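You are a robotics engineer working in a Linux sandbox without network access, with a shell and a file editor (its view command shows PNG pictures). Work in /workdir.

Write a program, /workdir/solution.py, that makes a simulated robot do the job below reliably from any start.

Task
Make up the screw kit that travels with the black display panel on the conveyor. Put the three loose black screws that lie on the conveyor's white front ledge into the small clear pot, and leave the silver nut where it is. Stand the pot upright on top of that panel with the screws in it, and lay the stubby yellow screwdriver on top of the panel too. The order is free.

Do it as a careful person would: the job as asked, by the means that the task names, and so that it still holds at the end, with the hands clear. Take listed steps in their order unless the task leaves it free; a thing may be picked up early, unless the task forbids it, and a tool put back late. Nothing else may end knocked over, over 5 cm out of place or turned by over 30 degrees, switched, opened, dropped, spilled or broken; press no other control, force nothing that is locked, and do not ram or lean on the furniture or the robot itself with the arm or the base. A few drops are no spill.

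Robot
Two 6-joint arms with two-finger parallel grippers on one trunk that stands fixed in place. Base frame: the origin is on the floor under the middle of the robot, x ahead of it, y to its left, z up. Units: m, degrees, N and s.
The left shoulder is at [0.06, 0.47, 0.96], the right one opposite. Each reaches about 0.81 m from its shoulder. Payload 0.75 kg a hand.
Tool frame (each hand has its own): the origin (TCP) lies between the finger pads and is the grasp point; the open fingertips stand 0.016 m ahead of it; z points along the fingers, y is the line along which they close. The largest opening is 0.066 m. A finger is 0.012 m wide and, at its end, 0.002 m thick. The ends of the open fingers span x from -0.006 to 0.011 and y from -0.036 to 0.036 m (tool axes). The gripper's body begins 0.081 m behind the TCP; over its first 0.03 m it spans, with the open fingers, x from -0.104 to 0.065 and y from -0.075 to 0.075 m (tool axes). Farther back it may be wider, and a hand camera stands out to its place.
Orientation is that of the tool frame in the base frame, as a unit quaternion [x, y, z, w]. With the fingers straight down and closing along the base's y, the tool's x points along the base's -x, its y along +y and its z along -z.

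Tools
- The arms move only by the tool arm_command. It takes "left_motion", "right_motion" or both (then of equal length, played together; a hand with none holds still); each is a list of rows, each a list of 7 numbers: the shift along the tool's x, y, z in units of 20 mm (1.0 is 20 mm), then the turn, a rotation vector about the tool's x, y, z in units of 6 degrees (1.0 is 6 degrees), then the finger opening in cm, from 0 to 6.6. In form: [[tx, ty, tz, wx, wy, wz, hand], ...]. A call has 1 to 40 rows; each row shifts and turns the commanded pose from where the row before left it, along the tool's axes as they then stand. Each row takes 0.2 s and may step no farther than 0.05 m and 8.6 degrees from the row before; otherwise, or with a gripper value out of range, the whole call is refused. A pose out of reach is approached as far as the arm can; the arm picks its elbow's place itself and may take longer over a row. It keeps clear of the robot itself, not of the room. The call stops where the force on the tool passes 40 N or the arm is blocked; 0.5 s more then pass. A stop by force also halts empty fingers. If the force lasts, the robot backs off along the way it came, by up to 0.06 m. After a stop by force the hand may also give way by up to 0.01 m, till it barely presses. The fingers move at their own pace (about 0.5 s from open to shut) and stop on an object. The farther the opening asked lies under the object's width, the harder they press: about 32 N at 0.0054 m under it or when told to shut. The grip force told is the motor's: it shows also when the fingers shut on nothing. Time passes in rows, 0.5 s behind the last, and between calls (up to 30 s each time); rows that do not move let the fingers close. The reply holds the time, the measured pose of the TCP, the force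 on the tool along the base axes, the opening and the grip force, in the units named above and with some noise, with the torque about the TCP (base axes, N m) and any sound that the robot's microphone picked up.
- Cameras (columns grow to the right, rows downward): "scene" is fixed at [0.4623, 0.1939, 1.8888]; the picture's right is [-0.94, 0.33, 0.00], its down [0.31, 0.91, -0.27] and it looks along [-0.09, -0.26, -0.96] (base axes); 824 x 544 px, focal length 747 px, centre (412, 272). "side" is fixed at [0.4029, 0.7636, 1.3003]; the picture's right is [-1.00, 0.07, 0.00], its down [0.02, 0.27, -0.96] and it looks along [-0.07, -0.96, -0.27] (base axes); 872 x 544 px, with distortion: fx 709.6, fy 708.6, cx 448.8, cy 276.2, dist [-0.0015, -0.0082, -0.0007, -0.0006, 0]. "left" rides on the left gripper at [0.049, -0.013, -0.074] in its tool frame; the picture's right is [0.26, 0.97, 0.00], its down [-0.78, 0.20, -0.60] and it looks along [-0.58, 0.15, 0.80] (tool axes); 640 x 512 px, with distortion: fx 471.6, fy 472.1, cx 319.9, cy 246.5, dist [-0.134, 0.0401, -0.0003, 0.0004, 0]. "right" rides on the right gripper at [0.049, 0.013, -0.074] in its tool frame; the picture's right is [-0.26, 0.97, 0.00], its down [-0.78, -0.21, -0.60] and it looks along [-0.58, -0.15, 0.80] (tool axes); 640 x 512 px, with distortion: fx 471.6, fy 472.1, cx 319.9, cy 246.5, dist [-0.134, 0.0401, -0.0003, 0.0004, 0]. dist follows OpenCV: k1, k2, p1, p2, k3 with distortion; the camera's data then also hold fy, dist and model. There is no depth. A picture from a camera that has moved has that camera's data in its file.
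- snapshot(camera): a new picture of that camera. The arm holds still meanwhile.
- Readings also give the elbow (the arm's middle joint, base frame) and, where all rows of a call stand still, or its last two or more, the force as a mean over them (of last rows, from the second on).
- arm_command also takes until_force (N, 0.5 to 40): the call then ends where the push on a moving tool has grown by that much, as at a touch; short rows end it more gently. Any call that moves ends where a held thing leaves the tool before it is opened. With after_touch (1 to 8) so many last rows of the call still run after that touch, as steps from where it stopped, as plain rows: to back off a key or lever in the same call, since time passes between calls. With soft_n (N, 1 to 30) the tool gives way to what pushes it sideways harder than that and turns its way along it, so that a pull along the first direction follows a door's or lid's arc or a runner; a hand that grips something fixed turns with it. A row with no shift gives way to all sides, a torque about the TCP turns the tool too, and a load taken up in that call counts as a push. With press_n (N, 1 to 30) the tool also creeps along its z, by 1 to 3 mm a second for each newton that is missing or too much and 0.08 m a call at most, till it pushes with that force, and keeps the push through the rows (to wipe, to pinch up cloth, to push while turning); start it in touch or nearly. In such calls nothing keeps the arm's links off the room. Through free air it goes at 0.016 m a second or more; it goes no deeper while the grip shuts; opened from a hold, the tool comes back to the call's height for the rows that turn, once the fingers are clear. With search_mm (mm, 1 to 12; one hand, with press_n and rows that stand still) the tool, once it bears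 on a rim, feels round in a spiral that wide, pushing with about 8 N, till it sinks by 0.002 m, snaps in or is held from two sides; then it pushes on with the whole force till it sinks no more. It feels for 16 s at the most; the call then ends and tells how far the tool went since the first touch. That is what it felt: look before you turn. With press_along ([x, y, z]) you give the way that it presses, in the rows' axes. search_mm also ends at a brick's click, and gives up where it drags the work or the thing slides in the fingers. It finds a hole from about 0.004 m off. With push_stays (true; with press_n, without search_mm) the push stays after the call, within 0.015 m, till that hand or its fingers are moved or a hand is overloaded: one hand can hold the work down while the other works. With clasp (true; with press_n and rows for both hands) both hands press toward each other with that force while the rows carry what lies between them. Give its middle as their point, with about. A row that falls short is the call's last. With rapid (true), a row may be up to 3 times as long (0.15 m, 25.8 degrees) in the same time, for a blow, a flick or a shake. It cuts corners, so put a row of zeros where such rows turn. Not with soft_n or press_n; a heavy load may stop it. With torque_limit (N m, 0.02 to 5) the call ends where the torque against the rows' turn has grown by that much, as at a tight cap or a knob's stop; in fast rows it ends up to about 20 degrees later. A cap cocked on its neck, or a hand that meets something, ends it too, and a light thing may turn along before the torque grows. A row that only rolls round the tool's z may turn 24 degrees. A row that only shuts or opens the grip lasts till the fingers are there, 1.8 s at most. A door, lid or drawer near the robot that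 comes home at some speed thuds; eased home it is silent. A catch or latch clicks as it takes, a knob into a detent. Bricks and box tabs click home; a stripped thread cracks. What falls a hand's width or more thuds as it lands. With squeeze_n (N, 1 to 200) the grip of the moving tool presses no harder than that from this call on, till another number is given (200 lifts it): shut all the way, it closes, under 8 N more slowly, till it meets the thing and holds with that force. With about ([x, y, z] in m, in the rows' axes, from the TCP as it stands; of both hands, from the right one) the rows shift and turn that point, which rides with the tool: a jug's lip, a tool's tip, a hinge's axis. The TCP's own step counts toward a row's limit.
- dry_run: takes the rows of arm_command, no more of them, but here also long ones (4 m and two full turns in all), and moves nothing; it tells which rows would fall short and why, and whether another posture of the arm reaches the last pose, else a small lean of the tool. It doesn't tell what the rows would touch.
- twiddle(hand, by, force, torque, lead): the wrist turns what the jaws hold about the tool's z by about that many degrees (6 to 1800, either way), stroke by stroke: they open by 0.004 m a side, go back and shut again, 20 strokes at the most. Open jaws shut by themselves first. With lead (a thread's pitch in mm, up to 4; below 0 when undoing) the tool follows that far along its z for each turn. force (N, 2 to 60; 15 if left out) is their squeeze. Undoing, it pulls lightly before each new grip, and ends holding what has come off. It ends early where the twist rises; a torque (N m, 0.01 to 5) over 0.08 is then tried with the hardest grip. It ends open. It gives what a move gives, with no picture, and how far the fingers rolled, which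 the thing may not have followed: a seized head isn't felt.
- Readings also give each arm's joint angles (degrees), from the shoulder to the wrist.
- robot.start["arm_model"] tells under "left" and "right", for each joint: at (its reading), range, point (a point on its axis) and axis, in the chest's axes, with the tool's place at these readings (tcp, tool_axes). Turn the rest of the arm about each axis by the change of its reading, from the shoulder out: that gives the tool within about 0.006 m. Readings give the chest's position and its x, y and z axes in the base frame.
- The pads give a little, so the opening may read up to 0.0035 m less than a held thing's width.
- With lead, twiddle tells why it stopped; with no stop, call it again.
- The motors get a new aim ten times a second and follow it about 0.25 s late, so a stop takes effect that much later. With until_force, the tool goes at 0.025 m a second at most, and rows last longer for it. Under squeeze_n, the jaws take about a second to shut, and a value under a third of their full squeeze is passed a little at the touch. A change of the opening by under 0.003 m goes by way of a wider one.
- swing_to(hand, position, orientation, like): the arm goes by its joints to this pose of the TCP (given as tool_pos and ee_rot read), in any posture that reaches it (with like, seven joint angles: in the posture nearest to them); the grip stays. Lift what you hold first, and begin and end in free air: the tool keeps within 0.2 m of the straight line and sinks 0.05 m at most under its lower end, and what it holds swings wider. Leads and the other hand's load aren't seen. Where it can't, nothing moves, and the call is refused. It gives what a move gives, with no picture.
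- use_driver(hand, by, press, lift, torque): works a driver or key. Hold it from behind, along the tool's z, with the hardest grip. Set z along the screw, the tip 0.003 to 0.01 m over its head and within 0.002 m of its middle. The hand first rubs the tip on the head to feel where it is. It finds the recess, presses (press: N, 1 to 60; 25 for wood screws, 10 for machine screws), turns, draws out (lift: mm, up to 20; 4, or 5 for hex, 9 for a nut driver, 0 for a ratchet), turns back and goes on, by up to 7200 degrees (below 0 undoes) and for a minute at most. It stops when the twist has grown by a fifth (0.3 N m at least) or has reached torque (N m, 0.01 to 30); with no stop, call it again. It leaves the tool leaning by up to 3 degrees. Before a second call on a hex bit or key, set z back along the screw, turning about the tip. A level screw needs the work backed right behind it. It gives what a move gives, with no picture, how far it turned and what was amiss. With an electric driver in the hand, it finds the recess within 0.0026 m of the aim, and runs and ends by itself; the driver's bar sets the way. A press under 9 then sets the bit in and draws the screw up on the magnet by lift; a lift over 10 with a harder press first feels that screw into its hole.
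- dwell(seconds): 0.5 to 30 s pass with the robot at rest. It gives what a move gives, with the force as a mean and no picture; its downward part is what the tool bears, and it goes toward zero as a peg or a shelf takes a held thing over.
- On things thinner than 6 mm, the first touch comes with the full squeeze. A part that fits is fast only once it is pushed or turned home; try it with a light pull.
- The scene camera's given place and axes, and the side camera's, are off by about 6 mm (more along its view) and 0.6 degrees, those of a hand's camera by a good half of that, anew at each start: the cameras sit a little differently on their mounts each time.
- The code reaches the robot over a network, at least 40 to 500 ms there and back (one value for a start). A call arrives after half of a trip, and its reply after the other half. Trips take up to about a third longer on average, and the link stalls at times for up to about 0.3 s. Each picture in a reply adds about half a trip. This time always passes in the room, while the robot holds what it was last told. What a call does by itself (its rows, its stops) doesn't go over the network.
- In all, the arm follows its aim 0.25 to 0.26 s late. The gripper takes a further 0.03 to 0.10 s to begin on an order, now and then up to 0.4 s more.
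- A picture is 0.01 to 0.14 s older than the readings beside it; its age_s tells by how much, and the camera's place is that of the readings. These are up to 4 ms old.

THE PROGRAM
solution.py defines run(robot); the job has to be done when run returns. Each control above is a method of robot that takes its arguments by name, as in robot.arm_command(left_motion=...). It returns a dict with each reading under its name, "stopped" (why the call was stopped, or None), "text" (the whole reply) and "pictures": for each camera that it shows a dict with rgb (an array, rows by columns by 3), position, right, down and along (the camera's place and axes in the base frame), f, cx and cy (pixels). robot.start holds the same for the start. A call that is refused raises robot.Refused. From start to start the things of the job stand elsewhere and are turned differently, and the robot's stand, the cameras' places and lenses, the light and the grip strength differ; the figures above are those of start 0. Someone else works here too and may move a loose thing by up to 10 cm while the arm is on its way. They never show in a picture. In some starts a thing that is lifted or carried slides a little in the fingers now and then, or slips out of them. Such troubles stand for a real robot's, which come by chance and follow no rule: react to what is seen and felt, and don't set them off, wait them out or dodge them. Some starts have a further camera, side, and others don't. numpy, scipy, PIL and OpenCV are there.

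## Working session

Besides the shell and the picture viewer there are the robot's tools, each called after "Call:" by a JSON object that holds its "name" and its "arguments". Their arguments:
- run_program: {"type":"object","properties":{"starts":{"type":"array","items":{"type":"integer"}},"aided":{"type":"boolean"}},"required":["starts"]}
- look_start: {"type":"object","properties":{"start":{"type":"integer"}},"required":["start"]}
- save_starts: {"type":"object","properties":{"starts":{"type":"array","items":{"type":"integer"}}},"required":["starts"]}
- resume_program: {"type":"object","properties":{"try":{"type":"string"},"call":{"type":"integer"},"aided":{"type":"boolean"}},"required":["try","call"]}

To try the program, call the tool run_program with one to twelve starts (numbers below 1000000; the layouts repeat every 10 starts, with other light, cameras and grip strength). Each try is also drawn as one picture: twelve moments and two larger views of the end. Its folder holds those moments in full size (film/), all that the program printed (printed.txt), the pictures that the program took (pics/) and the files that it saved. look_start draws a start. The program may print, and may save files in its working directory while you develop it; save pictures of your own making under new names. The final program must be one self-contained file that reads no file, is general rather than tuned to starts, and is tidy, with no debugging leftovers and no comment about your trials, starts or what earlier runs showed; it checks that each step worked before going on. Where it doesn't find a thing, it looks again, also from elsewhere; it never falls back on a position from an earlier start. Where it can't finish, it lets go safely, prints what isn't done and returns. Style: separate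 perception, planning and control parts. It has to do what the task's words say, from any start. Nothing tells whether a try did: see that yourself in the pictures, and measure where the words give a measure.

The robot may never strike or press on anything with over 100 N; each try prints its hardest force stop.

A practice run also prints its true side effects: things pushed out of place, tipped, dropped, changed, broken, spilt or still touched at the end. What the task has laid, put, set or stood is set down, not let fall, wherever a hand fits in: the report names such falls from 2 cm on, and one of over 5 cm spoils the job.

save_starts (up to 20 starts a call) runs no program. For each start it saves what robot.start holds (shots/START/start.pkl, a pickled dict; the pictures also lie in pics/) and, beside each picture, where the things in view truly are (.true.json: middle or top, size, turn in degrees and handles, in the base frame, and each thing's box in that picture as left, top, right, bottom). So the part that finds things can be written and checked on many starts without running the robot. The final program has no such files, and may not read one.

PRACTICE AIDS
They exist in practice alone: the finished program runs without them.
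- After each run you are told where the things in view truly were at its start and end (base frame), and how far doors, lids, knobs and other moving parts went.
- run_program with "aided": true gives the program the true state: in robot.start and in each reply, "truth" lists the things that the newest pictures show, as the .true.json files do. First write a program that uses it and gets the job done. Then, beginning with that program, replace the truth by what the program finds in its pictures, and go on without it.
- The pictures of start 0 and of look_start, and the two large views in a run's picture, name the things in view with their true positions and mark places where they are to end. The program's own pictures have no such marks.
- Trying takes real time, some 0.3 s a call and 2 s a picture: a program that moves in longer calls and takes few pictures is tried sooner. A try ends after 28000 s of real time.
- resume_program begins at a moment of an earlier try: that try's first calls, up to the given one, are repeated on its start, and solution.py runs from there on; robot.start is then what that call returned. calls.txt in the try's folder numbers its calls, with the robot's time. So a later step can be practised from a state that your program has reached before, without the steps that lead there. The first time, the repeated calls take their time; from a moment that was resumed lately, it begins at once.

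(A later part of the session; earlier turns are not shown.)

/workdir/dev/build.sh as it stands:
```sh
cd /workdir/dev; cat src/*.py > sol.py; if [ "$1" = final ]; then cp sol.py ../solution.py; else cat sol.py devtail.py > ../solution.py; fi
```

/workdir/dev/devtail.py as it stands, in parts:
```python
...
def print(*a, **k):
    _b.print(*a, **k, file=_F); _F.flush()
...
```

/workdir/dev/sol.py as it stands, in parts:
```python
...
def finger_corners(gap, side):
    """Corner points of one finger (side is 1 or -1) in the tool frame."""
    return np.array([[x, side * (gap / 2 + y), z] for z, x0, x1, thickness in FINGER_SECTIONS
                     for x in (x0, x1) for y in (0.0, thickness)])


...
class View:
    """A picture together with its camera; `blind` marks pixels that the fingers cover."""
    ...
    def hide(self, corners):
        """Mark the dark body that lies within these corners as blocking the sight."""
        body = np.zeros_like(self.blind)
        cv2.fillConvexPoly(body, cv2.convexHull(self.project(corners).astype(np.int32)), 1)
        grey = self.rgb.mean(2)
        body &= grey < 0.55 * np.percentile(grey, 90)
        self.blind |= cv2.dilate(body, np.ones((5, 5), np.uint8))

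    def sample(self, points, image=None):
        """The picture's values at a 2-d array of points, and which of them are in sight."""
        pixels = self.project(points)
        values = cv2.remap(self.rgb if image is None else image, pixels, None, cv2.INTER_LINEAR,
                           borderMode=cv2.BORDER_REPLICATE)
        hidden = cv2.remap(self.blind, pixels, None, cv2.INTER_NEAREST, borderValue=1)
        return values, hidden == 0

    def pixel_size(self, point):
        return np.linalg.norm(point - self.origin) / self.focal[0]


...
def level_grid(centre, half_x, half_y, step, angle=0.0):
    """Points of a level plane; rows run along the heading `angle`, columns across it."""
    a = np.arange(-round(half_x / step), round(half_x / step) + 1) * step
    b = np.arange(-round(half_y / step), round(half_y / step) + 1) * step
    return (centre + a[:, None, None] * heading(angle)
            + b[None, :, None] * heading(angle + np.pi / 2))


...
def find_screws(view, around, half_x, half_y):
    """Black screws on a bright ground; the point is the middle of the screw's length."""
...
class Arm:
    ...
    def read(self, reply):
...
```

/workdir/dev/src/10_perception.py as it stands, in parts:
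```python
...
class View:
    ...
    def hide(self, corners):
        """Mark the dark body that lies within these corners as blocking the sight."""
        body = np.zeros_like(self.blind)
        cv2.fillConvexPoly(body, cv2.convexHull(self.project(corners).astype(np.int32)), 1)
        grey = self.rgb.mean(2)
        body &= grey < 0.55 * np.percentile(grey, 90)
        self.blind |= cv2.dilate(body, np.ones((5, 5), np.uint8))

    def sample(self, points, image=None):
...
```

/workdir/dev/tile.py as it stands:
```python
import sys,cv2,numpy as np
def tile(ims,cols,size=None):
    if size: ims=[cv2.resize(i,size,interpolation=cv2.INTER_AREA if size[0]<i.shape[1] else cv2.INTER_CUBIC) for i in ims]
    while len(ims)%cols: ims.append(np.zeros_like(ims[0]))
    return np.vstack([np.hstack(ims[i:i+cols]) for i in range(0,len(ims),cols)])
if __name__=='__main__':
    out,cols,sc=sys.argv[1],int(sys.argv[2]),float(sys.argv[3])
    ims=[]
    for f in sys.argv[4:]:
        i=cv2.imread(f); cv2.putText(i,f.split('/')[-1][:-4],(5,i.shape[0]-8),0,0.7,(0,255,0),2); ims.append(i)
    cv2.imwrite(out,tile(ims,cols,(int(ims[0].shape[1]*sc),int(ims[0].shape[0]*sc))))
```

```bash
cd /workdir/dev; cat src/40_job.py; cat devtail.py
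```

```text
class Job:
    """The steps of the job, each checked by sight or by touch."""

    def __init__(self, robot):
        self.robot = robot
        self.arms = [Arm(robot, side) for side in ("left", "right")]
        self.busy = list(self.arms)
        self.layout = None
        self.screws_in_pot = 0

    def park(self, arm):
        self.rise(arm, 1.09)
        arm.move(at_height(arm.linkage.shoulder + [0.2, 0, 0], 1.10),
                 Attitude(80 * DEG if arm.side == "left" else -80 * DEG), speed=0.22)
        arm.anchor()
        self.busy.remove(arm)

    def rise(self, arm, height):
        if arm.tcp[2] < height - 0.02:
            inward = (arm.linkage.shoulder - arm.tcp) * [1, 1, 0]
            arm.move(at_height(arm.tcp + 0.5 * (height - arm.tcp[2]) * inward, height))

    def use(self, arm):
        for other in [other for other in self.busy if other is not arm]:
            self.park(other)
        self.busy = [arm] if arm else []

    def scene(self):
        self.use(None)
        return View(self.robot.snapshot(camera="scene")["pictures"]["scene"])

    def survey(self):
        view = self.scene()
        conveyor = find_conveyor(view)
        ledge = conveyor.ledge
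        layout = self.layout = Layout(conveyor)
        layout.driver = (find_driver(view, ledge + HANDLE_RADIUS * UP, 0.1, 0.5)
                         or find_driver(view, conveyor.screen + HANDLE_RADIUS * UP, 0.11, 0.14))
        layout.pot = (find_pot(view, ledge + POT_HEIGHT * UP, 0.06, 0.45)
                      or find_pot(view, conveyor.screen + POT_HEIGHT * UP, 0.08, 0.11, False))
        screws = find_screws(view, ledge + SCREW_AXIS_HEIGHT * UP, 0.08, 0.5)
        layout.screws = [s for s in screws if conveyor.on_ledge(s.point)
                         and all(d(s.point + 0.012 * UP) > 0.008 for d in layout.obstacles()[3:])]
        print(layout)

    def calibrate(self, arm):
        self.use(arm)
        mounts = []
        for shift in (0.0, 0.03, -0.03, 0.06, 0.09):
            y = arm.linkage.shoulder[1]
            spot = self.layout.conveyor.ledge_at(y + np.sign(y) * shift)
            arm.move(spot + [-0.03, 0, 0.085], Attitude(np.pi), speed=0.2, rest=8)
            mount = arm.measure_mount()
            print(arm.side, mount and mount[0], arm.told_mount[0])
            if mount is not None:
                if any(np.linalg.norm(mount[0] - other[0]) < 0.001 for other in mounts):
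                    arm.mount = mount
                    return
                mounts.append(mount)
        raise Setback("the fingertips are not seen")

    def first_look(self, arm, point, attitude):
        """Bring the open hand to where its camera has a point between the fingertips."""
        self.use(arm)
        sight = attitude.axes @ (FINGERTIP - [0.005, 0, 0] - arm.mount[0])
        tip = point + sight * (LEDGE_Z + 0.07 - point[2]) / sight[2]
        tip[0] = min(tip[0], point[0] + 0.012)
        tcp = tip_to_tcp(tip, attitude)
        arm.opening = FULL_GAP
        if arm.tcp[2] > 1.05:
            inward = (arm.linkage.shoulder - tcp) * [1, 1, 0]
            arm.move(at_height(tcp + 0.1 * inward, 1.05), attitude, speed=0.2, rest=0)
        arm.settle(tcp, attitude, 0.005, speed=0.15)
        return arm.look()

    def see_screw(self, view, screw, within):
        found = find_screws(view, screw.point, within + 0.02, within + 0.02)
        found = [other for other in found if apart(other.point, screw.point) < within]
        if not found:
            raise Setback("the screw is not where it was")
        return min(found, key=lambda other: apart(other.point, screw.point))

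    def see_pot(self, view, pot, within):
        found = find_pot(view, at_height(pot.point, LEDGE_Z + POT_HEIGHT), within, within)
        if found is None:
            raise Setback("the pot is not where it was")
        return found

    def see_driver(self, view, driver, within):
        found = find_driver(view, driver.point, within + 0.04, within + 0.04)
        if found is None:
            raise Setback("the screwdriver is not where it was")
        return found

    def steer(self, arm, thing, see, aim, attitude, height, tolerance):
        """Hover over a thing, and correct until the camera finds the hand in line with it."""
        for _ in range(4):
            arm.settle(aim(thing, attitude) + height * UP, attitude, 0.7 * tolerance)
            thing = see(arm.look(), thing, 0.016)
            miss = apart(aim(thing, attitude), arm.tcp)
            print(f"   steer h={height:.3f} miss={(aim(thing, attitude) + height * UP - arm.tcp) * 1000} ang={thing.angle / DEG:.0f} sc={thing.score:.4f} z={thing.point[2]:.4f}")
            if miss < tolerance:
                return thing
        if miss > 2 * tolerance:
            raise Setback("the hand does not come into line")
        return thing

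    def move_screw(self, screw):
        layout = self.layout
        plans = {arm: (plan_screw_grip(arm.linkage.shoulder, layout, screw),
                       plan_screw_drop(arm.linkage.shoulder, layout)) for arm in self.arms}
        arm = min(plans, key=lambda arm: total_cost(plans[arm]))
        if np.isinf(total_cost(plans[arm])):
            raise Setback("no hand can take a screw to the pot")
        grip, drop = plans[arm]
        print("screw", arm.side, grip.cost, grip.attitude.angles / DEG, drop.cost, drop.attitude.angles / DEG)
        screw = self.see_screw(self.first_look(arm, screw.point, grip.attitude), screw, 0.03)
        attitude = replace(grip.attitude,
                           yaw=grip.attitude.yaw + wrapped(screw.angle - grip.attitude.yaw, np.pi))
        arm.opening = SCREW_GAP
        screw = self.steer(arm, screw, self.see_screw, screw_grip, attitude, 0.038, 0.004)
        screw = self.steer(arm, screw, self.see_screw, screw_grip, attitude, 0.012, 0.0018)
        arm.touch_down(screw_grip(screw, attitude))
        screw = self.see_screw(arm.look(), screw, 0.016)
        print("   touch", (screw_grip(screw, attitude) - arm.tcp) * 1000, arm.force)
        middle = (screw.point - arm.tip) @ arm.axes[:, 0]
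        arm.set_fingers(0)
        print("   gap", arm.gap, middle)
        arm.move(arm.tcp + 0.055 * UP, speed=0.08)
        arm.look()
        if arm.gap < 0.001:
            raise Setback("the screw is not in the fingers")
        offset = drop_offset(drop.attitude, arm.gap + 0.004, middle)

        def aim(pot, attitude):
            return tip_to_tcp(at_height(pot.point, LEDGE_Z + POT_HEIGHT) + offset, attitude)
        back = -0.015 * heading(drop.attitude.yaw)
        arm.settle(aim(layout.pot, drop.attitude) + back + 0.045 * UP, drop.attitude, 0.005)
        pot = self.see_pot(arm.look(), layout.pot, 0.03)
        pot = self.steer(arm, pot, self.see_pot, aim, drop.attitude, DROP_DEPTH + 0.008, 0.0018)
        arm.move(aim(pot, drop.attitude), speed=0.03)
        try:
            pot = self.see_pot(arm.look(), pot, 0.008)
            print("   in pot", (aim(pot, drop.attitude) - arm.tcp) * 1000, pot.point[2], pot.score)
        except Setback:
            print("   pot unseen")
        arm.set_fingers(arm.gap + 0.005)
        arm.move(arm.tcp + 0.045 * UP, speed=0.06)
        self.see_pot(self.first_look(arm, pot.point, drop.attitude), pot, 0.02)
        self.screws_in_pot += 1

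    def move_to_panel(self, thing):
        layout = self.layout
        see, aim = (self.see_pot, pot_grip) if thing is layout.pot else (self.see_driver, driver_grip)
        plans = {arm: plan_transfer(arm.linkage.shoulder, layout, thing) for arm in self.arms}
        arm = min(plans, key=lambda arm: total_cost(plans[arm]))
        if np.isinf(total_cost(plans[arm])):
            raise Setback("no hand can take it to the panel")
        grip, place = plans[arm]
        print("transfer", arm.side, grip.cost, grip.attitude.angles / DEG, place.cost, place.attitude.angles / DEG, place.point)
        thing = see(self.first_look(arm, thing.point, grip.attitude), thing, 0.03)
        arm.opening = WIDE_GAP
        thing = self.steer(arm, thing, see, aim, grip.attitude, 0.03, 0.0025)
        arm.settle(aim(thing, grip.attitude), grip.attitude, speed=0.05)
        arm.look()
        arm.set_fingers(0, 25)
        print("   gap", arm.gap)
        held_at = arm.tcp[2]
        arm.look()
        arm.move(arm.tcp + 0.05 * UP, speed=0.08)
        target = at_height(aim(replace(thing, point=place.point), place.attitude),
                           held_at + PANEL_Z - LEDGE_Z)
        arm.move(np.array([arm.tcp[0] - 0.01, target[1], held_at + CARRY_RISE]), grip.attitude, speed=0.1)
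        arm.settle(at_height(target, held_at + CARRY_RISE), place.attitude, 0.005, speed=0.1)
        arm.look()
        arm.settle(target + 0.014 * UP, place.attitude, 0.004, speed=0.05)
        arm.touch_down(target)
        print("   touch", (target - arm.tcp) * 1000, arm.force, arm.gap)
        arm.set_fingers(arm.gap + 0.006)
        arm.set_fingers(FULL_GAP)
        arm.move(arm.tcp + 0.04 * UP, speed=0.06)
        arm.look()

    def run(self):
        self.survey()
        for arm in self.arms[::-1]:
            self.calibrate(arm)
        for _ in range(3):
            try:
                if not on_panel(self.layout.driver):
                    self.move_to_panel(self.layout.driver)
                    self.survey()
                for screw in self.layout.screws[::-1]:
                    self.move_screw(screw)
                self.survey()
                self.move_to_panel(self.layout.pot)
                self.survey()
                return
            except Setback as setback:
                print("SETBACK", setback)
                self.survey()


def run(robot):
    Job(robot).run()


# ---- development log
import pickle as _pickle, sys as _sys, builtins as _b
np.set_printoptions(precision=4, suppress=True, linewidth=200)
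_run = run
_LOG = []
_F = open('trace.txt', 'w')
def print(*a, **k):
    _b.print(*a, **k, file=_F); _F.flush()
class _Spy:
    def __init__(s, r): s._r = r; s.start = r.start; s.Refused = r.Refused; s.n = 0
    def __getattr__(s, name):
        f = getattr(s._r, name)
        def g(**k):
            r = f(**k)
            if name == 'snapshot':
                print(f'#  pic {s.n} {k["camera"]}'); s.n += 1
                _LOG.append(dict(kind='pic', cam=k['camera'], pic={a: b for a, b in r['pictures'][k['camera']].items() if a != 'rgb'}, truth=r.get('truth')))
            else:
                _LOG.append(dict(kind=name, args=k, reply={a: b for a, b in r.items() if a != 'pictures'}))
                extra = [l for l in r['text'].split('\n') if not l.startswith(('left', 'right', 'chest', 'time_s'))]
                if extra: print('#  TEXT', r['time_s'], extra)
            return r
        return g
_look = Arm.look
def _l(s):
    v = _look(s); _LOG[-1].update(origin=v.origin, axes=v.axes, tcp=s.tcp, tool=s.axes, gap=s.gap); return v
Arm.look = _l
_move = Arm.move
def _m(s, tcp, attitude=None, *a, **k):
    p = s.tcp
    _move(s, tcp, attitude, *a, **k)
    print(f'~  {s.side[0]} t={_LOG[-1]["reply"]["time_s"]} to {tcp} by {((tcp-p)*1e3).round(1)} err {((s.tcp-tcp)*1e3).round(1)} F {s.force} gap {s.gap}')
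Arm.move = _m
_send = Arm.send
def _s(s, rows, **k):
    _send(s, rows, **k)
    if _sys._getframe(1).f_code.co_name != 'move': print(f'~    {_sys._getframe(1).f_code.co_name} tcp {s.tcp} F {s.force} gap {s.gap}')
Arm.send = _s
def run(robot):
    try: _run(_Spy(robot))
    finally:
        _pickle.dump(_LOG, open('log.pkl', 'wb'))
        for l in open('trace.txt'):
            if l.startswith(('SETBACK', 'Setback', 'Not done', 'Done')): _b.print(l.rstrip()[:200])
```

```bash
cd /workdir/runs; ls; ls 004_start1 004_start1/pics; cut -c1-260 004_start1/trace.txt
```

```text
002_start0
003_start3
003_start5
003_start8
004_start1
004_start5
004_start1:
calls.txt
film
film.png
log.pkl
pics
printed.txt
solution.py
trace.txt

004_start1/pics:
000_left.json
000_left.png
000_right.json
000_right.png
000_scene.json
000_scene.png
000_side.json
000_side.png
006_scene.json
006_scene.png
009_right.json
009_right.png
012_right.json
012_right.png
021_left.json
021_left.png
024_left.json
024_left.png
029_left.json
029_left.png
032_left.json
032_left.png
034_left.json
034_left.png
040_left.json
040_left.png
043_left.json
043_left.png
049_scene.json
049_scene.png
~  l t=4.1 to [0.26   0.4699 1.1   ] by [-44.6 288.  -72.3] err [-2.7  1.7 -0.2] F [ 8.2 -2.1  6.6] gap 0.066
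~  r t=9.0 to [ 0.2598 -0.4701  1.1   ] by [ -13.9 -372.4  -71.4] err [-2.2 -1.6 -0.2] F [ 9.5  2.1 10.9] gap 0.066
#  pic 0 scene
Layout(conveyor=Conveyor(angle=np.float64(-0.017453292519943295), ledge=array([0.308 , 0.0013, 0.9   ]), panel=array([0.5064, 0.0198, 1.023 ]), screen=array([0.5081, 0.1178, 1.023 ])), screws=[Thing(point=array([0.2993, 0.0866, 0.9035]), angle=np.float64(2.881
~  r t=16.6 to [ 0.2698 -0.4701  0.985 ] by [  12.3    1.7 -114.7] err [ 1.4  0.9 -0.5] F [-0.1 -0.8  6.5] gap 0.066
#  pic 1 right
right [ 0.0519  0.0144 -0.0784] [ 0.0479  0.0124 -0.0748]
~  r t=20.7 to [ 0.2693 -0.5001  0.985 ] by [ -1.7 -30.9   0.8] err [-2.4  1.4 -4.4] F [6.  0.9 5.4] gap 0.066
#  pic 2 right
right [ 0.0517  0.0144 -0.0781] [ 0.0477  0.0124 -0.0745]
~  r t=24.0 to [ 0.2555 -0.4971  1.09  ] by [-11.3   1.6 109.6] err [-1.  -0.1 -3.4] F [ 0.  -1.3 -9.8] gap 0.066
~  r t=28.1 to [ 0.2598 -0.4701  1.1   ] by [ 5.3 27.1 13.4] err [-0.   0.5  2.9] F [ -7.3  -2.1 -11.6] gap 0.066
~  l t=34.5 to [0.2862 0.4699 0.985 ] by [  29.    -1.8 -114.3] err [ 0.  -1.6  0.9] F [-0.6  0.9  6.2] gap 0.066
#  pic 3 left
left [ 0.0435 -0.012  -0.0697] [ 0.0492 -0.0125 -0.0741]
~  l t=38.5 to [0.2867 0.4999 0.985 ] by [ 0.7 31.7 -0.6] err [ 1.1 -2.4 -0.9] F [-8.1 -2.4 -1.2] gap 0.066
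#  pic 4 left
left [ 0.0432 -0.012  -0.0696] [ 0.0496 -0.0133 -0.0737]
transfer left 0.2644897959183674 [11.1724 18.      0.    ] 0.8705425069691444 [300.  18.   0.] [0.4888 0.1581 1.0395]
~  l t=47.1 to [0.2803 0.2121 0.9844] by [  -7.7 -285.9    0.1] err [-0.1  0.9 -1.6] F [-6.6 10.4 -1.9] gap 0.066
#  pic 5 left
~  l t=49.1 to [0.2682 0.1928 0.9529] by [-10.2 -19.2 -30.3] err [-2.7  0.2 -0.3] F [ 2.  -1.4  6.9] gap 0.054
~  l t=50.3 to [0.2682 0.1928 0.9529] by [ 2.7 -0.2  0.3] err [ 0.7  0.8 -0.8] F [-7.8 10.9 -1.9] gap 0.054
#  pic 6 left
   steer h=0.030 miss=[2.2299 2.8167 0.7586] ang=15 sc=1247.0000 z=0.9165
~  l t=51.8 to [0.2691 0.1956 0.9529] by [2.2 2.8 0.8] err [ 0.3 -0.7 -2.5] F [ 2.8 -8.1  3.9] gap 0.054
#  pic 7 left
   steer h=0.030 miss=[1.5634 1.3054 2.6306] ang=15 sc=1253.0000 z=0.9165
~  l t=53.8 to [0.2691 0.1955 0.9229] by [  1.6   1.3 -27.4] err [-0.  -1.7 -1.3] F [-0.5 -1.8  7.3] gap 0.054
~  l t=55.0 to [0.2691 0.1955 0.9229] by [0.  1.7 1.3] err [-0.1  2.4 -3.8] F [ 3.4 -9.2 -0.5] gap 0.054
~  l t=56.3 to [0.2691 0.1955 0.9229] by [ 0.1 -2.4  3.8] err [1.5 0.2 1.4] F [-1.5  6.2 -7.2] gap 0.054
~  l t=57.6 to [0.2691 0.1955 0.9229] by [-1.5 -0.2 -1.4] err [ 2.  -1.   1.5] F [ 1.8 -5.4  1. ] gap 0.054
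#  pic 8 left
~    set_fingers tcp [0.2713 0.1946 0.9246] F [ 3.1 -5.5  0.6] gap 0.0356
   gap 0.0356
#  pic 9 left
~  l t=61.6 to [0.2696 0.1937 0.9743] by [ 0.  0. 50.] err [ 1.3 -0.3 -6. ] F [  1.8   0.5 -10.7] gap 0.0356
#  TEXT 64.4 ['stopped in row 8 (left hand): the held thing left the tool; the commanded pose is now the measured one']
SETBACK the left arm was stopped in row 8 (left hand): the held thing left the tool; the commanded pose is now the measured one
~  l t=67.7 to [0.26   0.4699 1.1   ] by [ -1.  305.7  18.7] err [-1.9  0.   6.3] F [ 3.7 -2.4 -4.6] gap 0.0
#  pic 10 scene
Layout(conveyor=Conveyor(angle=np.float64(-0.017453292519943295), ledge=array([0.308 , 0.0013, 0.9   ]), panel=array([0.5064, 0.0198, 1.023 ]), screen=array([0.5081, 0.1178, 1.023 ])), screws=[Thing(point=array([0.2992, 0.0866, 0.9035]), angle=np.float64(2.880
```

```bash
cd /workdir/runs; ls 004_start5/pics | grep png; cut -c1-220 004_start5/trace.txt | tail -n +18
```

```text
000_left.png
000_right.png
000_scene.png
000_side.png
006_scene.png
009_right.png
012_right.png
020_left.png
023_left.png
027_left.png
029_left.png
032_left.png
038_left.png
040_left.png
045_left.png
061_left.png
064_scene.png
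072_left.png
074_left.png
079_scene.png
083_left.png
085_left.png
090_scene.png
094_left.png
098_left.png
103_scene.png
left [ 0.0521 -0.0152 -0.0761] [ 0.0482 -0.0124 -0.074 ]
transfer left 0.2644897959183674 [25.3141 18.      0.    ] 1.146319882819463 [ 0. 18.  0.] [0.524  0.228  1.0395]
~  l t=44.8 to [0.363  0.2778 0.9844] by [  23.8 -219.5   -0.8] err [ 0.6 -0.3 -0.5] F [ 7.5 -5.5  4.9] gap 0.0659
#  pic 5 left
~  l t=46.5 to [0.3601 0.271  0.9529] by [ -4.1  -7.3 -31.2] err [-0.6 -1.   1. ] F [ 1.  -1.3  6.7] gap 0.054
#  pic 6 left
   steer h=0.030 miss=[-0.4457 -2.5519 -1.3306] ang=-158 sc=1605.0000 z=0.9165
~  l t=47.9 to [0.36   0.268  0.9529] by [-0.4 -2.6 -1.3] err [ 1.9 -0.4  1.1] F [-9.   8.4 -0.9] gap 0.054
~  l t=49.0 to [0.36   0.268  0.9529] by [-1.9  0.4 -1.1] err [ 0.3  0.6 -2. ] F [ 7.7 -5.6  2.7] gap 0.054
#  pic 7 left
   steer h=0.030 miss=[-1.0711 -1.2744  1.5654] ang=-158 sc=1616.0000 z=0.9165
~  l t=50.7 to [0.3598 0.268  0.9229] by [ -1.1  -1.3 -28.4] err [-1.3 -0.5  1.5] F [ 1.1 -0.3  7.2] gap 0.054
~  l t=51.9 to [0.3598 0.268  0.9229] by [ 1.3  0.5 -1.5] err [ 1.3  1.5 -0.5] F [ 0.3 -2.5  7.2] gap 0.054
~  l t=53.1 to [0.3598 0.268  0.9229] by [-1.3 -1.5  0.5] err [ 0.5  2.1 -1.8] F [-7.   7.8 -1.5] gap 0.054
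~  l t=54.3 to [0.3598 0.268  0.9229] by [-0.5 -2.1  1.8] err [-1.8 -0.9 -1.2] F [-9.1 10.2 -2.8] gap 0.054
#  pic 8 left
~    set_fingers tcp [0.3574 0.2665 0.9222] F [-7.8  7.7  0.4] gap 0.0348
   gap 0.0348
#  pic 9 left
~  l t=57.5 to [0.3582 0.2674 0.9725] by [ 0.  0. 50.] err [-2.1 -1.8 -5.4] F [  0.1   0.  -10.4] gap 0.0348
~  l t=59.7 to [0.3461 0.228  1.0752] by [-10.  -37.6 108.1] err [ 1.9  0.8 -1.9] F [ -8.1  12.3 -10.6] gap 0.0348
~  l t=62.5 to [0.5193 0.228  1.0752] by [171.3  -0.8   1.9] err [ 0.7 -0.3 -3.1] F [-19.5  12.  -12. ] gap 0.0348
#  pic 10 left
~  l t=64.0 to [0.5193 0.228  1.0592] by [ -1.5   0.1 -13.2] err [-0.2 -1.6 -5.4] F [ 23.2 -13.2   7.9] gap 0.0348
~  l t=65.2 to [0.5193 0.228  1.0492] by [ 0.2  1.6 -4.6] err [ 1.4  0.9 -0.7] F [16.1 -9.8  2.9] gap 0.0348
~    touch_down tcp [0.5206 0.229  1.0487] F [ 16.5 -10.9   3.8] gap 0.0348
~    touch_down tcp [0.5206 0.229  1.047 ] F [ 20.3 -12.3   6.6] gap 0.0348
~    touch_down tcp [0.5207 0.229  1.0446] F [ 19.7 -12.7   6.6] gap 0.0348
~    touch_down tcp [0.5206 0.229  1.0427] F [ 19.5 -11.9   7. ] gap 0.0348
~    touch_down tcp [0.5206 0.229  1.0413] F [ 20.9 -14.3   8.3] gap 0.0348
~    touch_down tcp [0.5205 0.2291 1.0413] F [ 20.2 -12.3   8.2] gap 0.0348
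~    touch_down tcp [0.5204 0.2291 1.0413] F [ 20.7 -13.    9. ] gap 0.0348
   touch [-1.1226 -1.1     3.9   ] [ 20.7 -13.    9. ] 0.0348
~    set_fingers tcp [0.5209 0.2302 1.0407] F [ 17.1 -10.3   7.5] gap 0.0407
~    set_fingers tcp [0.5208 0.2303 1.0406] F [15.4 -9.8  5.1] gap 0.0657
~  l t=74.8 to [0.5208 0.2303 1.0806] by [ 0.  0. 40.] err [-0.4 -0.1  2.2] F [-19.1  12.  -12.4] gap 0.0657
#  pic 11 left
~  l t=78.3 to [0.26   0.4698 1.1   ] by [-261.3  239.    17. ] err [-0.2 -0.9  5.7] F [11.3 -1.8  5.8] gap 0.0657
#  pic 12 scene
Layout(conveyor=Conveyor(angle=np.float64(0.0), ledge=array([0.368, 0.   , 0.9  ]), panel=array([0.564, 0.07 , 1.023]), screen=array([0.564, 0.168, 1.023])), screws=[Thing(point=array([0.3594, 0.1345, 0.9035]), angle=np.
screw left 0.25 [-13.2226  10.       0.    ] 0.3600000000000001 [330.  12.   0.]
~  l t=84.4 to [0.3515 0.1062 1.05  ] by [  91.8 -362.8  -55.6] err [-3.   3.4 -1.3] F [-10.6  14.7  -8.5] gap 0.0657
~  l t=86.0 to [0.3839 0.0658 0.9853] by [ 35.4 -43.8 -63.4] err [ 4.7 -2.   0.3] F [-12.8  15.6  -3.7] gap 0.0657
~  l t=87.2 to [0.3839 0.0658 0.9853] by [-4.7  2.  -0.3] err [ -1.1  -0.4 -10.6] F [ 13.7 -18.6   4. ] gap 0.0657
~  l t=88.3 to [0.3839 0.0658 0.9853] by [ 1.1  0.4 10.6] err [-1.6  1.  -0.9] F [-1.7  1.2 -8.1] gap 0.0657
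~  l t=89.5 to [0.3839 0.0658 0.9853] by [ 1.6 -1.   0.9] err [ 0.2  0.4 -1.7] F [ 14.8 -22.    5.1] gap 0.0657
#  pic 13 left
~  l t=91.1 to [0.3764 0.0625 0.9542] by [ -8.9  -4.2 -29.8] err [ 2.   1.3 -1.5] F [ 2.1 -2.9  6.2] gap 0.0181
#  pic 14 left
SETBACK the screw is not where it was
~  l t=93.2 to [0.3575 0.0925 1.09  ] by [-21.9  27.8 137.1] err [-2.1 -1.8  4.9] F [ 0.3  0.7 -9.4] gap 0.0181
~  l t=97.0 to [0.26   0.4698 1.1   ] by [-95.4 379.1   5.1] err [-3.4 -0.7  4. ] F [10.7 -1.5  7. ] gap 0.0181
#  pic 15 scene
Layout(conveyor=Conveyor(angle=np.float64(0.0), ledge=array([0.368, 0.   , 0.9  ]), panel=array([0.564, 0.07 , 1.023]), screen=array([0.564, 0.168, 1.023])), screws=[Thing(point=array([0.3594, 0.1345, 0.9035]), angle=np.
screw left 0.25 [-13.4852  10.       0.    ] 0.3600000000000001 [330.  12.   0.]
~  l t=103.3 to [0.3515 0.1061 1.05  ] by [  95.3 -363.2  -53.8] err [-3.   7.8 -6.9] F [-10.8  15.   -7.9] gap 0.0657
~  l t=104.9 to [0.3839 0.0657 0.9853] by [ 35.4 -48.2 -57.8] err [ 0.3 -2.5  0.6] F [-13.   17.5  -3.2] gap 0.0657
#  pic 16 left
~  l t=106.7 to [0.3769 0.0625 0.9542] by [ -8.5  -1.1 -31.8] err [-0.5 -1.4 -0.6] F [1.3 0.2 4.9] gap 0.0177
#  pic 17 left
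SETBACK the screw is not where it was
~  l t=108.8 to [0.3557 0.0893 1.09  ] by [-21.6  27.8 136.3] err [  0.8  -2.6 -13.1] F [ 0.7  0.2 -9.2] gap 0.0177
~  l t=112.6 to [0.26   0.4698 1.1   ] by [-96.5 383.1  23.1] err [-4.8 -0.6  5.3] F [10.6 -1.4  6.1] gap 0.0177
#  pic 18 scene
Layout(conveyor=Conveyor(angle=np.float64(0.0), ledge=array([0.368, 0.   , 0.9  ]), panel=array([0.564, 0.07 , 1.023]), screen=array([0.564, 0.168, 1.023])), screws=[Thing(point=array([0.3591, 0.1346, 0.9035]), angle=np.
screw left 0.25 [-13.4151  10.       0.    ] 0.3600000000000001 [330.  12.   0.]
~  l t=118.9 to [0.3515 0.1061 1.05  ] by [  96.5 -363.2  -55.2] err [3.3 0.4 3.7] F [-10.4  14.8  -8.4] gap 0.0659
~  l t=120.5 to [0.3839 0.0657 0.9853] by [ 29.1 -40.8 -68.4] err [-0.9 -1.  -1.1] F [-12.2  16.9  -4.2] gap 0.0659
#  pic 19 left
~  l t=122.0 to [0.3764 0.0627 0.9542] by [ -7.6  -2.6 -30. ] err [-1.2 -0.4 -0.3] F [ 2.5 -3.2  6.9] gap 0.0181
~  l t=123.2 to [0.3764 0.0627 0.9542] by [1.2 0.4 0.3] err [ 2.8  2.8 -0.2] F [-12.7  16.9  -4.4] gap 0.0181
~  l t=124.3 to [0.3764 0.0627 0.9542] by [-2.8 -2.8  0.2] err [ 1.4  1.  -0.2] F [-11.6  17.7  -4.8] gap 0.0181
#  pic 20 left
SETBACK the screw is not where it was
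~  l t=126.5 to [0.3571 0.0919 1.09  ] by [-21.6  27.5 135.8] err [  1.4  -4.3 -12.6] F [-0.3  2.7 -9.3] gap 0.0181
~  l t=130.3 to [0.26   0.4698 1.1   ] by [-98.5 382.2  22.6] err [-1.3  0.5  7.8] F [ 9.7 -1.   6.9] gap 0.0181
#  pic 21 scene
Layout(conveyor=Conveyor(angle=np.float64(0.0), ledge=array([0.368, 0.   , 0.9  ]), panel=array([0.564, 0.07 , 1.023]), screen=array([0.564, 0.168, 1.023])), screws=[Thing(point=array([0.3594, 0.1345, 0.9035]), angle=np.
```

```bash
cd /workdir/runs; python3 ../dev/tile.py ../pics/t1.png 3 0.8 004_start1/pics/034_left.png 004_start1/pics/040_left.png 004_start1/pics/043_left.png 004_start5/pics/040_left.png 004_start5/pics/072_left.png 004_start5/pics/074_left.png; tail -12 004_start1/calls.txt | cut -c1-250; cat 004_start1/printed.txt | tail -30 | cut -c1-300
```

```text
28 53.8 s arm_command
29 55.0 s arm_command
30 56.3 s arm_command
31 57.6 s arm_command
32 57.7 s snapshot
33 59.5 s arm_command
34 59.6 s snapshot
35 61.6 s arm_command
36 64.4 s arm_command
37 67.7 s arm_command
38 68.5 s swing_to
39 68.7 s snapshot
SETBACK the left arm was stopped in row 8 (left hand): the held thing left the tool; the commanded pose is now the measured one
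Traceback (most recent call last):
  File "solution.py", line 1081, in run
    try: _run(_Spy(robot))
         ~~~~^^^^^^^^^^^^^
  File "solution.py", line 1039, in run
    Job(robot).run()
    ~~~~~~~~~~~~~~^^
  File "solution.py", line 1025, in run
    self.move_to_panel(self.layout.driver)
    ~~~~~~~~~~~~~~~~~~^^^^^^^^^^^^^^^^^^^^
  File "solution.py", line 989, in move_to_panel
    plans = {arm: plan_transfer(arm.linkage.shoulder, layout, thing) for arm in self.arms}
                  ~~~~~~~~~~~~~^^^^^^^^^^^^^^^^^^^^^^^^^^^^^^^^^^^^^
  File "solution.py", line 613, in plan_transfer
    yaws = thing.angle / DEG + np.add.outer([0, 180], np.arange(-15, 16, 3)).ravel()
           ^^^^^^^^^^^
AttributeError: 'NoneType' object has no attribute 'angle'
```

View /workdir/pics/t1.png

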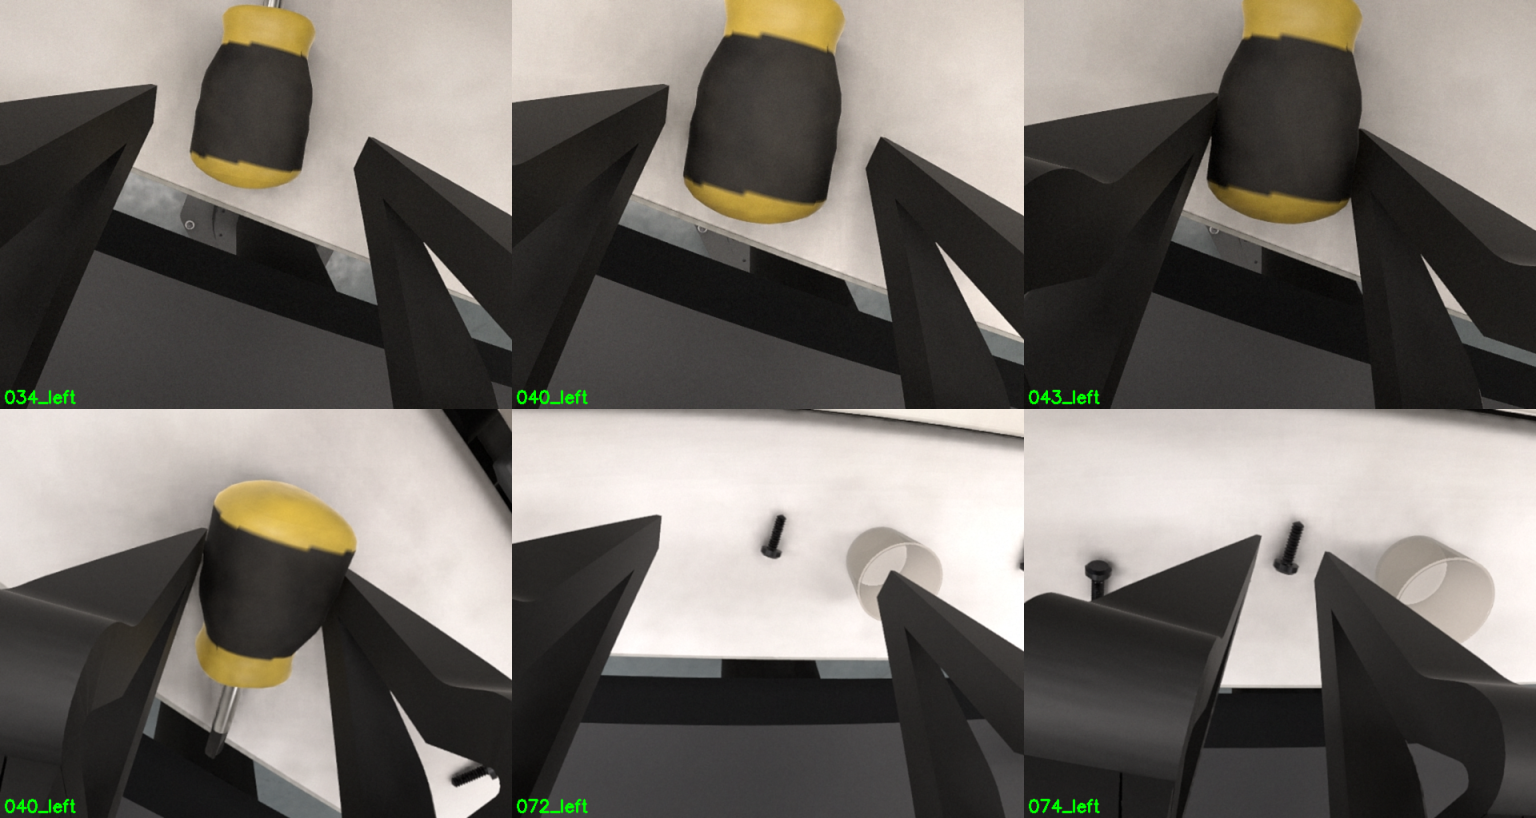

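```bash
cd /workdir/dev; cat > runlog.py <<'E'
import pickle, glob, os, numpy as np
from PIL import Image
import sol
def pics(run):
    log = pickle.load(open(f'/workdir/runs/{run}/log.pkl','rb'))
    files = sorted(f for f in glob.glob(f'/workdir/runs/{run}/pics/*.png') if not os.path.basename(f).startswith('000'))
    ps = [e for e in log if e['kind']=='pic']
    assert len(ps)==len(files), (len(ps), len(files))
    for e,f in zip(ps,files): e['file']=f
    return ps
def view(e):
    p = dict(e['pic']); p['rgb']=np.array(Image.open(e['file']).convert('RGB'))
    if 'origin' not in e: return sol.View(p)
    v = sol.View(p, e['origin'], e['axes'])
    for side in (1,-1): v.hide(e['tcp'] + sol.finger_corners(e['gap'], side) @ e['tool'].T)
    return v
E
cat > b1.py <<'E'
from runlog import *
from sol import *
ps = pics('004_start5'); e = ps[14]; v = view(e)
around = np.array([0.38,0.06,0.9035])
print(e['truth'])
step = np.clip(v.pixel_size(around) / 2, 0.00025, 0.0006)
grid = level_grid(around, 0.036,0.036, step)
colour, in_sight = v.sample(grid)
grey = colour.mean(2)
span = np.ones((int(0.022 / step),) * 2, np.uint8)
ground = cv2.morphologyEx(cv2.blur(grey, (7, 7)), cv2.MORPH_CLOSE, span)
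shade = grey / np.maximum(ground, 1)
Image.fromarray(np.hstack([grey, ground, 255*(shade<0.5), 255*in_sight]).astype(np.uint8)).save('../pics/t2.png')
print(find_screws(v, around, .036,.036))
for k in (13,14,17,20): print(k, find_screws(view(ps[k]), around, .036,.036))
E
python3 b1.py
```

```text
[{'name': 'black screw', 'centre': [0.373, -0.078, 0.903], 'size': [0.01, 0.009, 0.02], 'yaw': -90.0, 'tilt': 97, 'foot_top_z': [0.896, 0.911]}, {'name': 'small pot', 'centre': [0.363, 0.006, 0.915], 'size': [0.038, 0.037, 0.03], 'yaw': 40.0, 'tilt': 0, 'foot_top_z': [0.9, 0.93]}, {'name': 'black screw', 'centre': [0.373, 0.058, 0.903], 'size': [0.01, 0.009, 0.02], 'yaw': -90.0, 'tilt': 97, 'foot_top_z': [0.896, 0.911]}, {'name': 'black screw', 'centre': [0.353, 0.132, 0.903], 'size': [0.01, 0.009, 0.02], 'yaw': -90.0, 'tilt': 97, 'foot_top_z': [0.896, 0.911]}, {'name': 'display panel', 'centre': [0.562, 0.069, 1.011], 'size': [0.452, 0.206, 0.078], 'yaw': -90.0, 'tilt': 0, 'foot_top_z': [0.972, 1.05]}, {'name': 'stubby screwdriver', 'centre': [0.501, 0.228, 1.036], 'size': [0.095, 0.036, 0.033], 'yaw': -176.0, 'tilt': 0, 'foot_top_z': [1.02, 1.053], 'handles': [[0.527, 0.23, 1.036]]}, {'name': 'fixture pallet', 'centre': [0.562, 0.007, 0.956], 'size': [0.598, 0.27, 0.122], 'yaw': -90.0, 'tilt': 0, 'foot_top_z': [0.895, 1.017]}, {'name': 'conveyor roller', 'centre': [0.441, 0.256, 0.881], 'moves': 'turns', 'axis': [1.0, 0.0, 0.0], 'pivot': [0.441, 0.256, 0.881], 'now': 0.0, 'shut_open': [0.0, 360.0]}, {'name': 'conveyor roller', 'centre': [0.441, -0.151, 0.881], 'moves': 'turns', 'axis': [1.0, 0.0, 0.0], 'pivot': [0.441, -0.151, 0.881], 'now': 0.0, 'shut_open': [0.0, 360.0]}, {'name': 'conveyor roller', 'centre': [0.441, 0.306, 0.881], 'moves': 'turns', 'axis': [1.0, 0.0, 0.0],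 'pivot': [0.441, 0.306, 0.881], 'now': 0.0, 'shut_open': [0.0, 360.0]}, {'name': 'conveyor roller', 'centre': [0.441, -0.202, 0.881], 'moves': 'turns', 'axis': [1.0, 0.0, 0.0], 'pivot': [0.441, -0.202, 0.881], 'now': 0.0, 'shut_open': [0.0, 360.0]}, {'name': 'conveyor roller', 'centre': [0.441, -0.456, 0.881], 'moves': 'turns', 'axis': [1.0, 0.0, 0.0], 'pivot': [0.441, -0.456, 0.881], 'now': -0.0, 'shut_open': [0.0, 360.0]}, {'name': 'conveyor roller', 'centre': [0.441, -0.506, 0.881], 'moves': 'turns', 'axis': [1.0, 0.0, 0.0], 'pivot': [0.441, -0.506, 0.881], 'now': -0.0, 'shut_open': [0.0, 360.0]}, {'name': 'conveyor roller', 'centre': [0.441, -0.405, 0.881], 'moves': 'turns', 'axis': [1.0, 0.0, 0.0], 'pivot': [0.441, -0.405, 0.881], 'now': 0.0, 'shut_open': [0.0, 360.0]}, {'name': 'conveyor roller', 'centre': [0.441, -0.557, 0.881], 'moves': 'turns', 'axis': [1.0, 0.0, 0.0], 'pivot': [0.441, -0.557, 0.881], 'now': -0.0, 'shut_open': [0.0, 360.0]}, {'name': 'conveyor roller', 'centre': [0.441, -0.354, 0.881], 'moves': 'turns', 'axis': [1.0, 0.0, 0.0], 'pivot': [0.441, -0.354, 0.881], 'now': 0.0, 'shut_open': [0.0, 360.0]}]
[]
13 [Thing(point=array([0.37762329, 0.06221049, 0.9035    ]), angle=np.float64(-0.26159078955552995), score=np.float64(0.020483374860122094))]
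14 []
17 []
20 []
```

View /workdir/pics/t2.png

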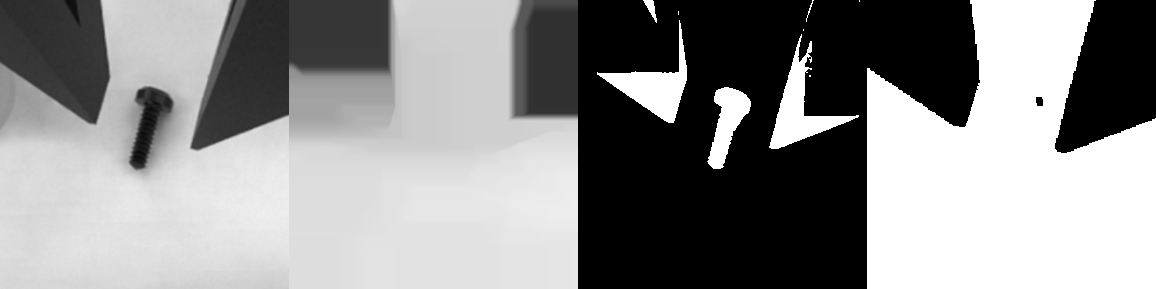

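```bash
cd /workdir/dev; python3 - <<'E'
p='src/10_perception.py'; s=open(p).read()
s=s.replace("""        body &= grey < 0.55 * np.percentile(grey, 90)
        self.blind |= cv2.dilate(body, np.ones((5, 5), np.uint8))
""","""        labels, count = ndimage.label(body & (grey < 0.55 * np.percentile(grey, 90)))
        if count:
            body = labels == 1 + np.argmax(np.bincount(labels.ravel())[1:])
            self.blind |= cv2.dilate(body.astype(np.uint8), np.ones((5, 5), np.uint8))
""")
open(p,'w').write(s)
E
sh build.sh; python3 b1.py | tail -4
```

```text
13 [Thing(point=array([0.37762329, 0.06221049, 0.9035    ]), angle=np.float64(-0.26159078955552995), score=np.float64(0.020483374860122094))]
14 [Thing(point=array([0.37617296, 0.06077036, 0.9035    ]), angle=np.float64(-0.26184957800478875), score=np.float64(0.020547877440591063))]
17 [Thing(point=array([0.37633492, 0.0602785 , 0.9035    ]), angle=np.float64(-0.2633861116110952), score=np.float64(0.020593062712017177))]
20 [Thing(point=array([0.37631668, 0.06066059, 0.9035    ]), angle=np.float64(-0.2655713168385671), score=np.float64(0.020566766970734875))]
```

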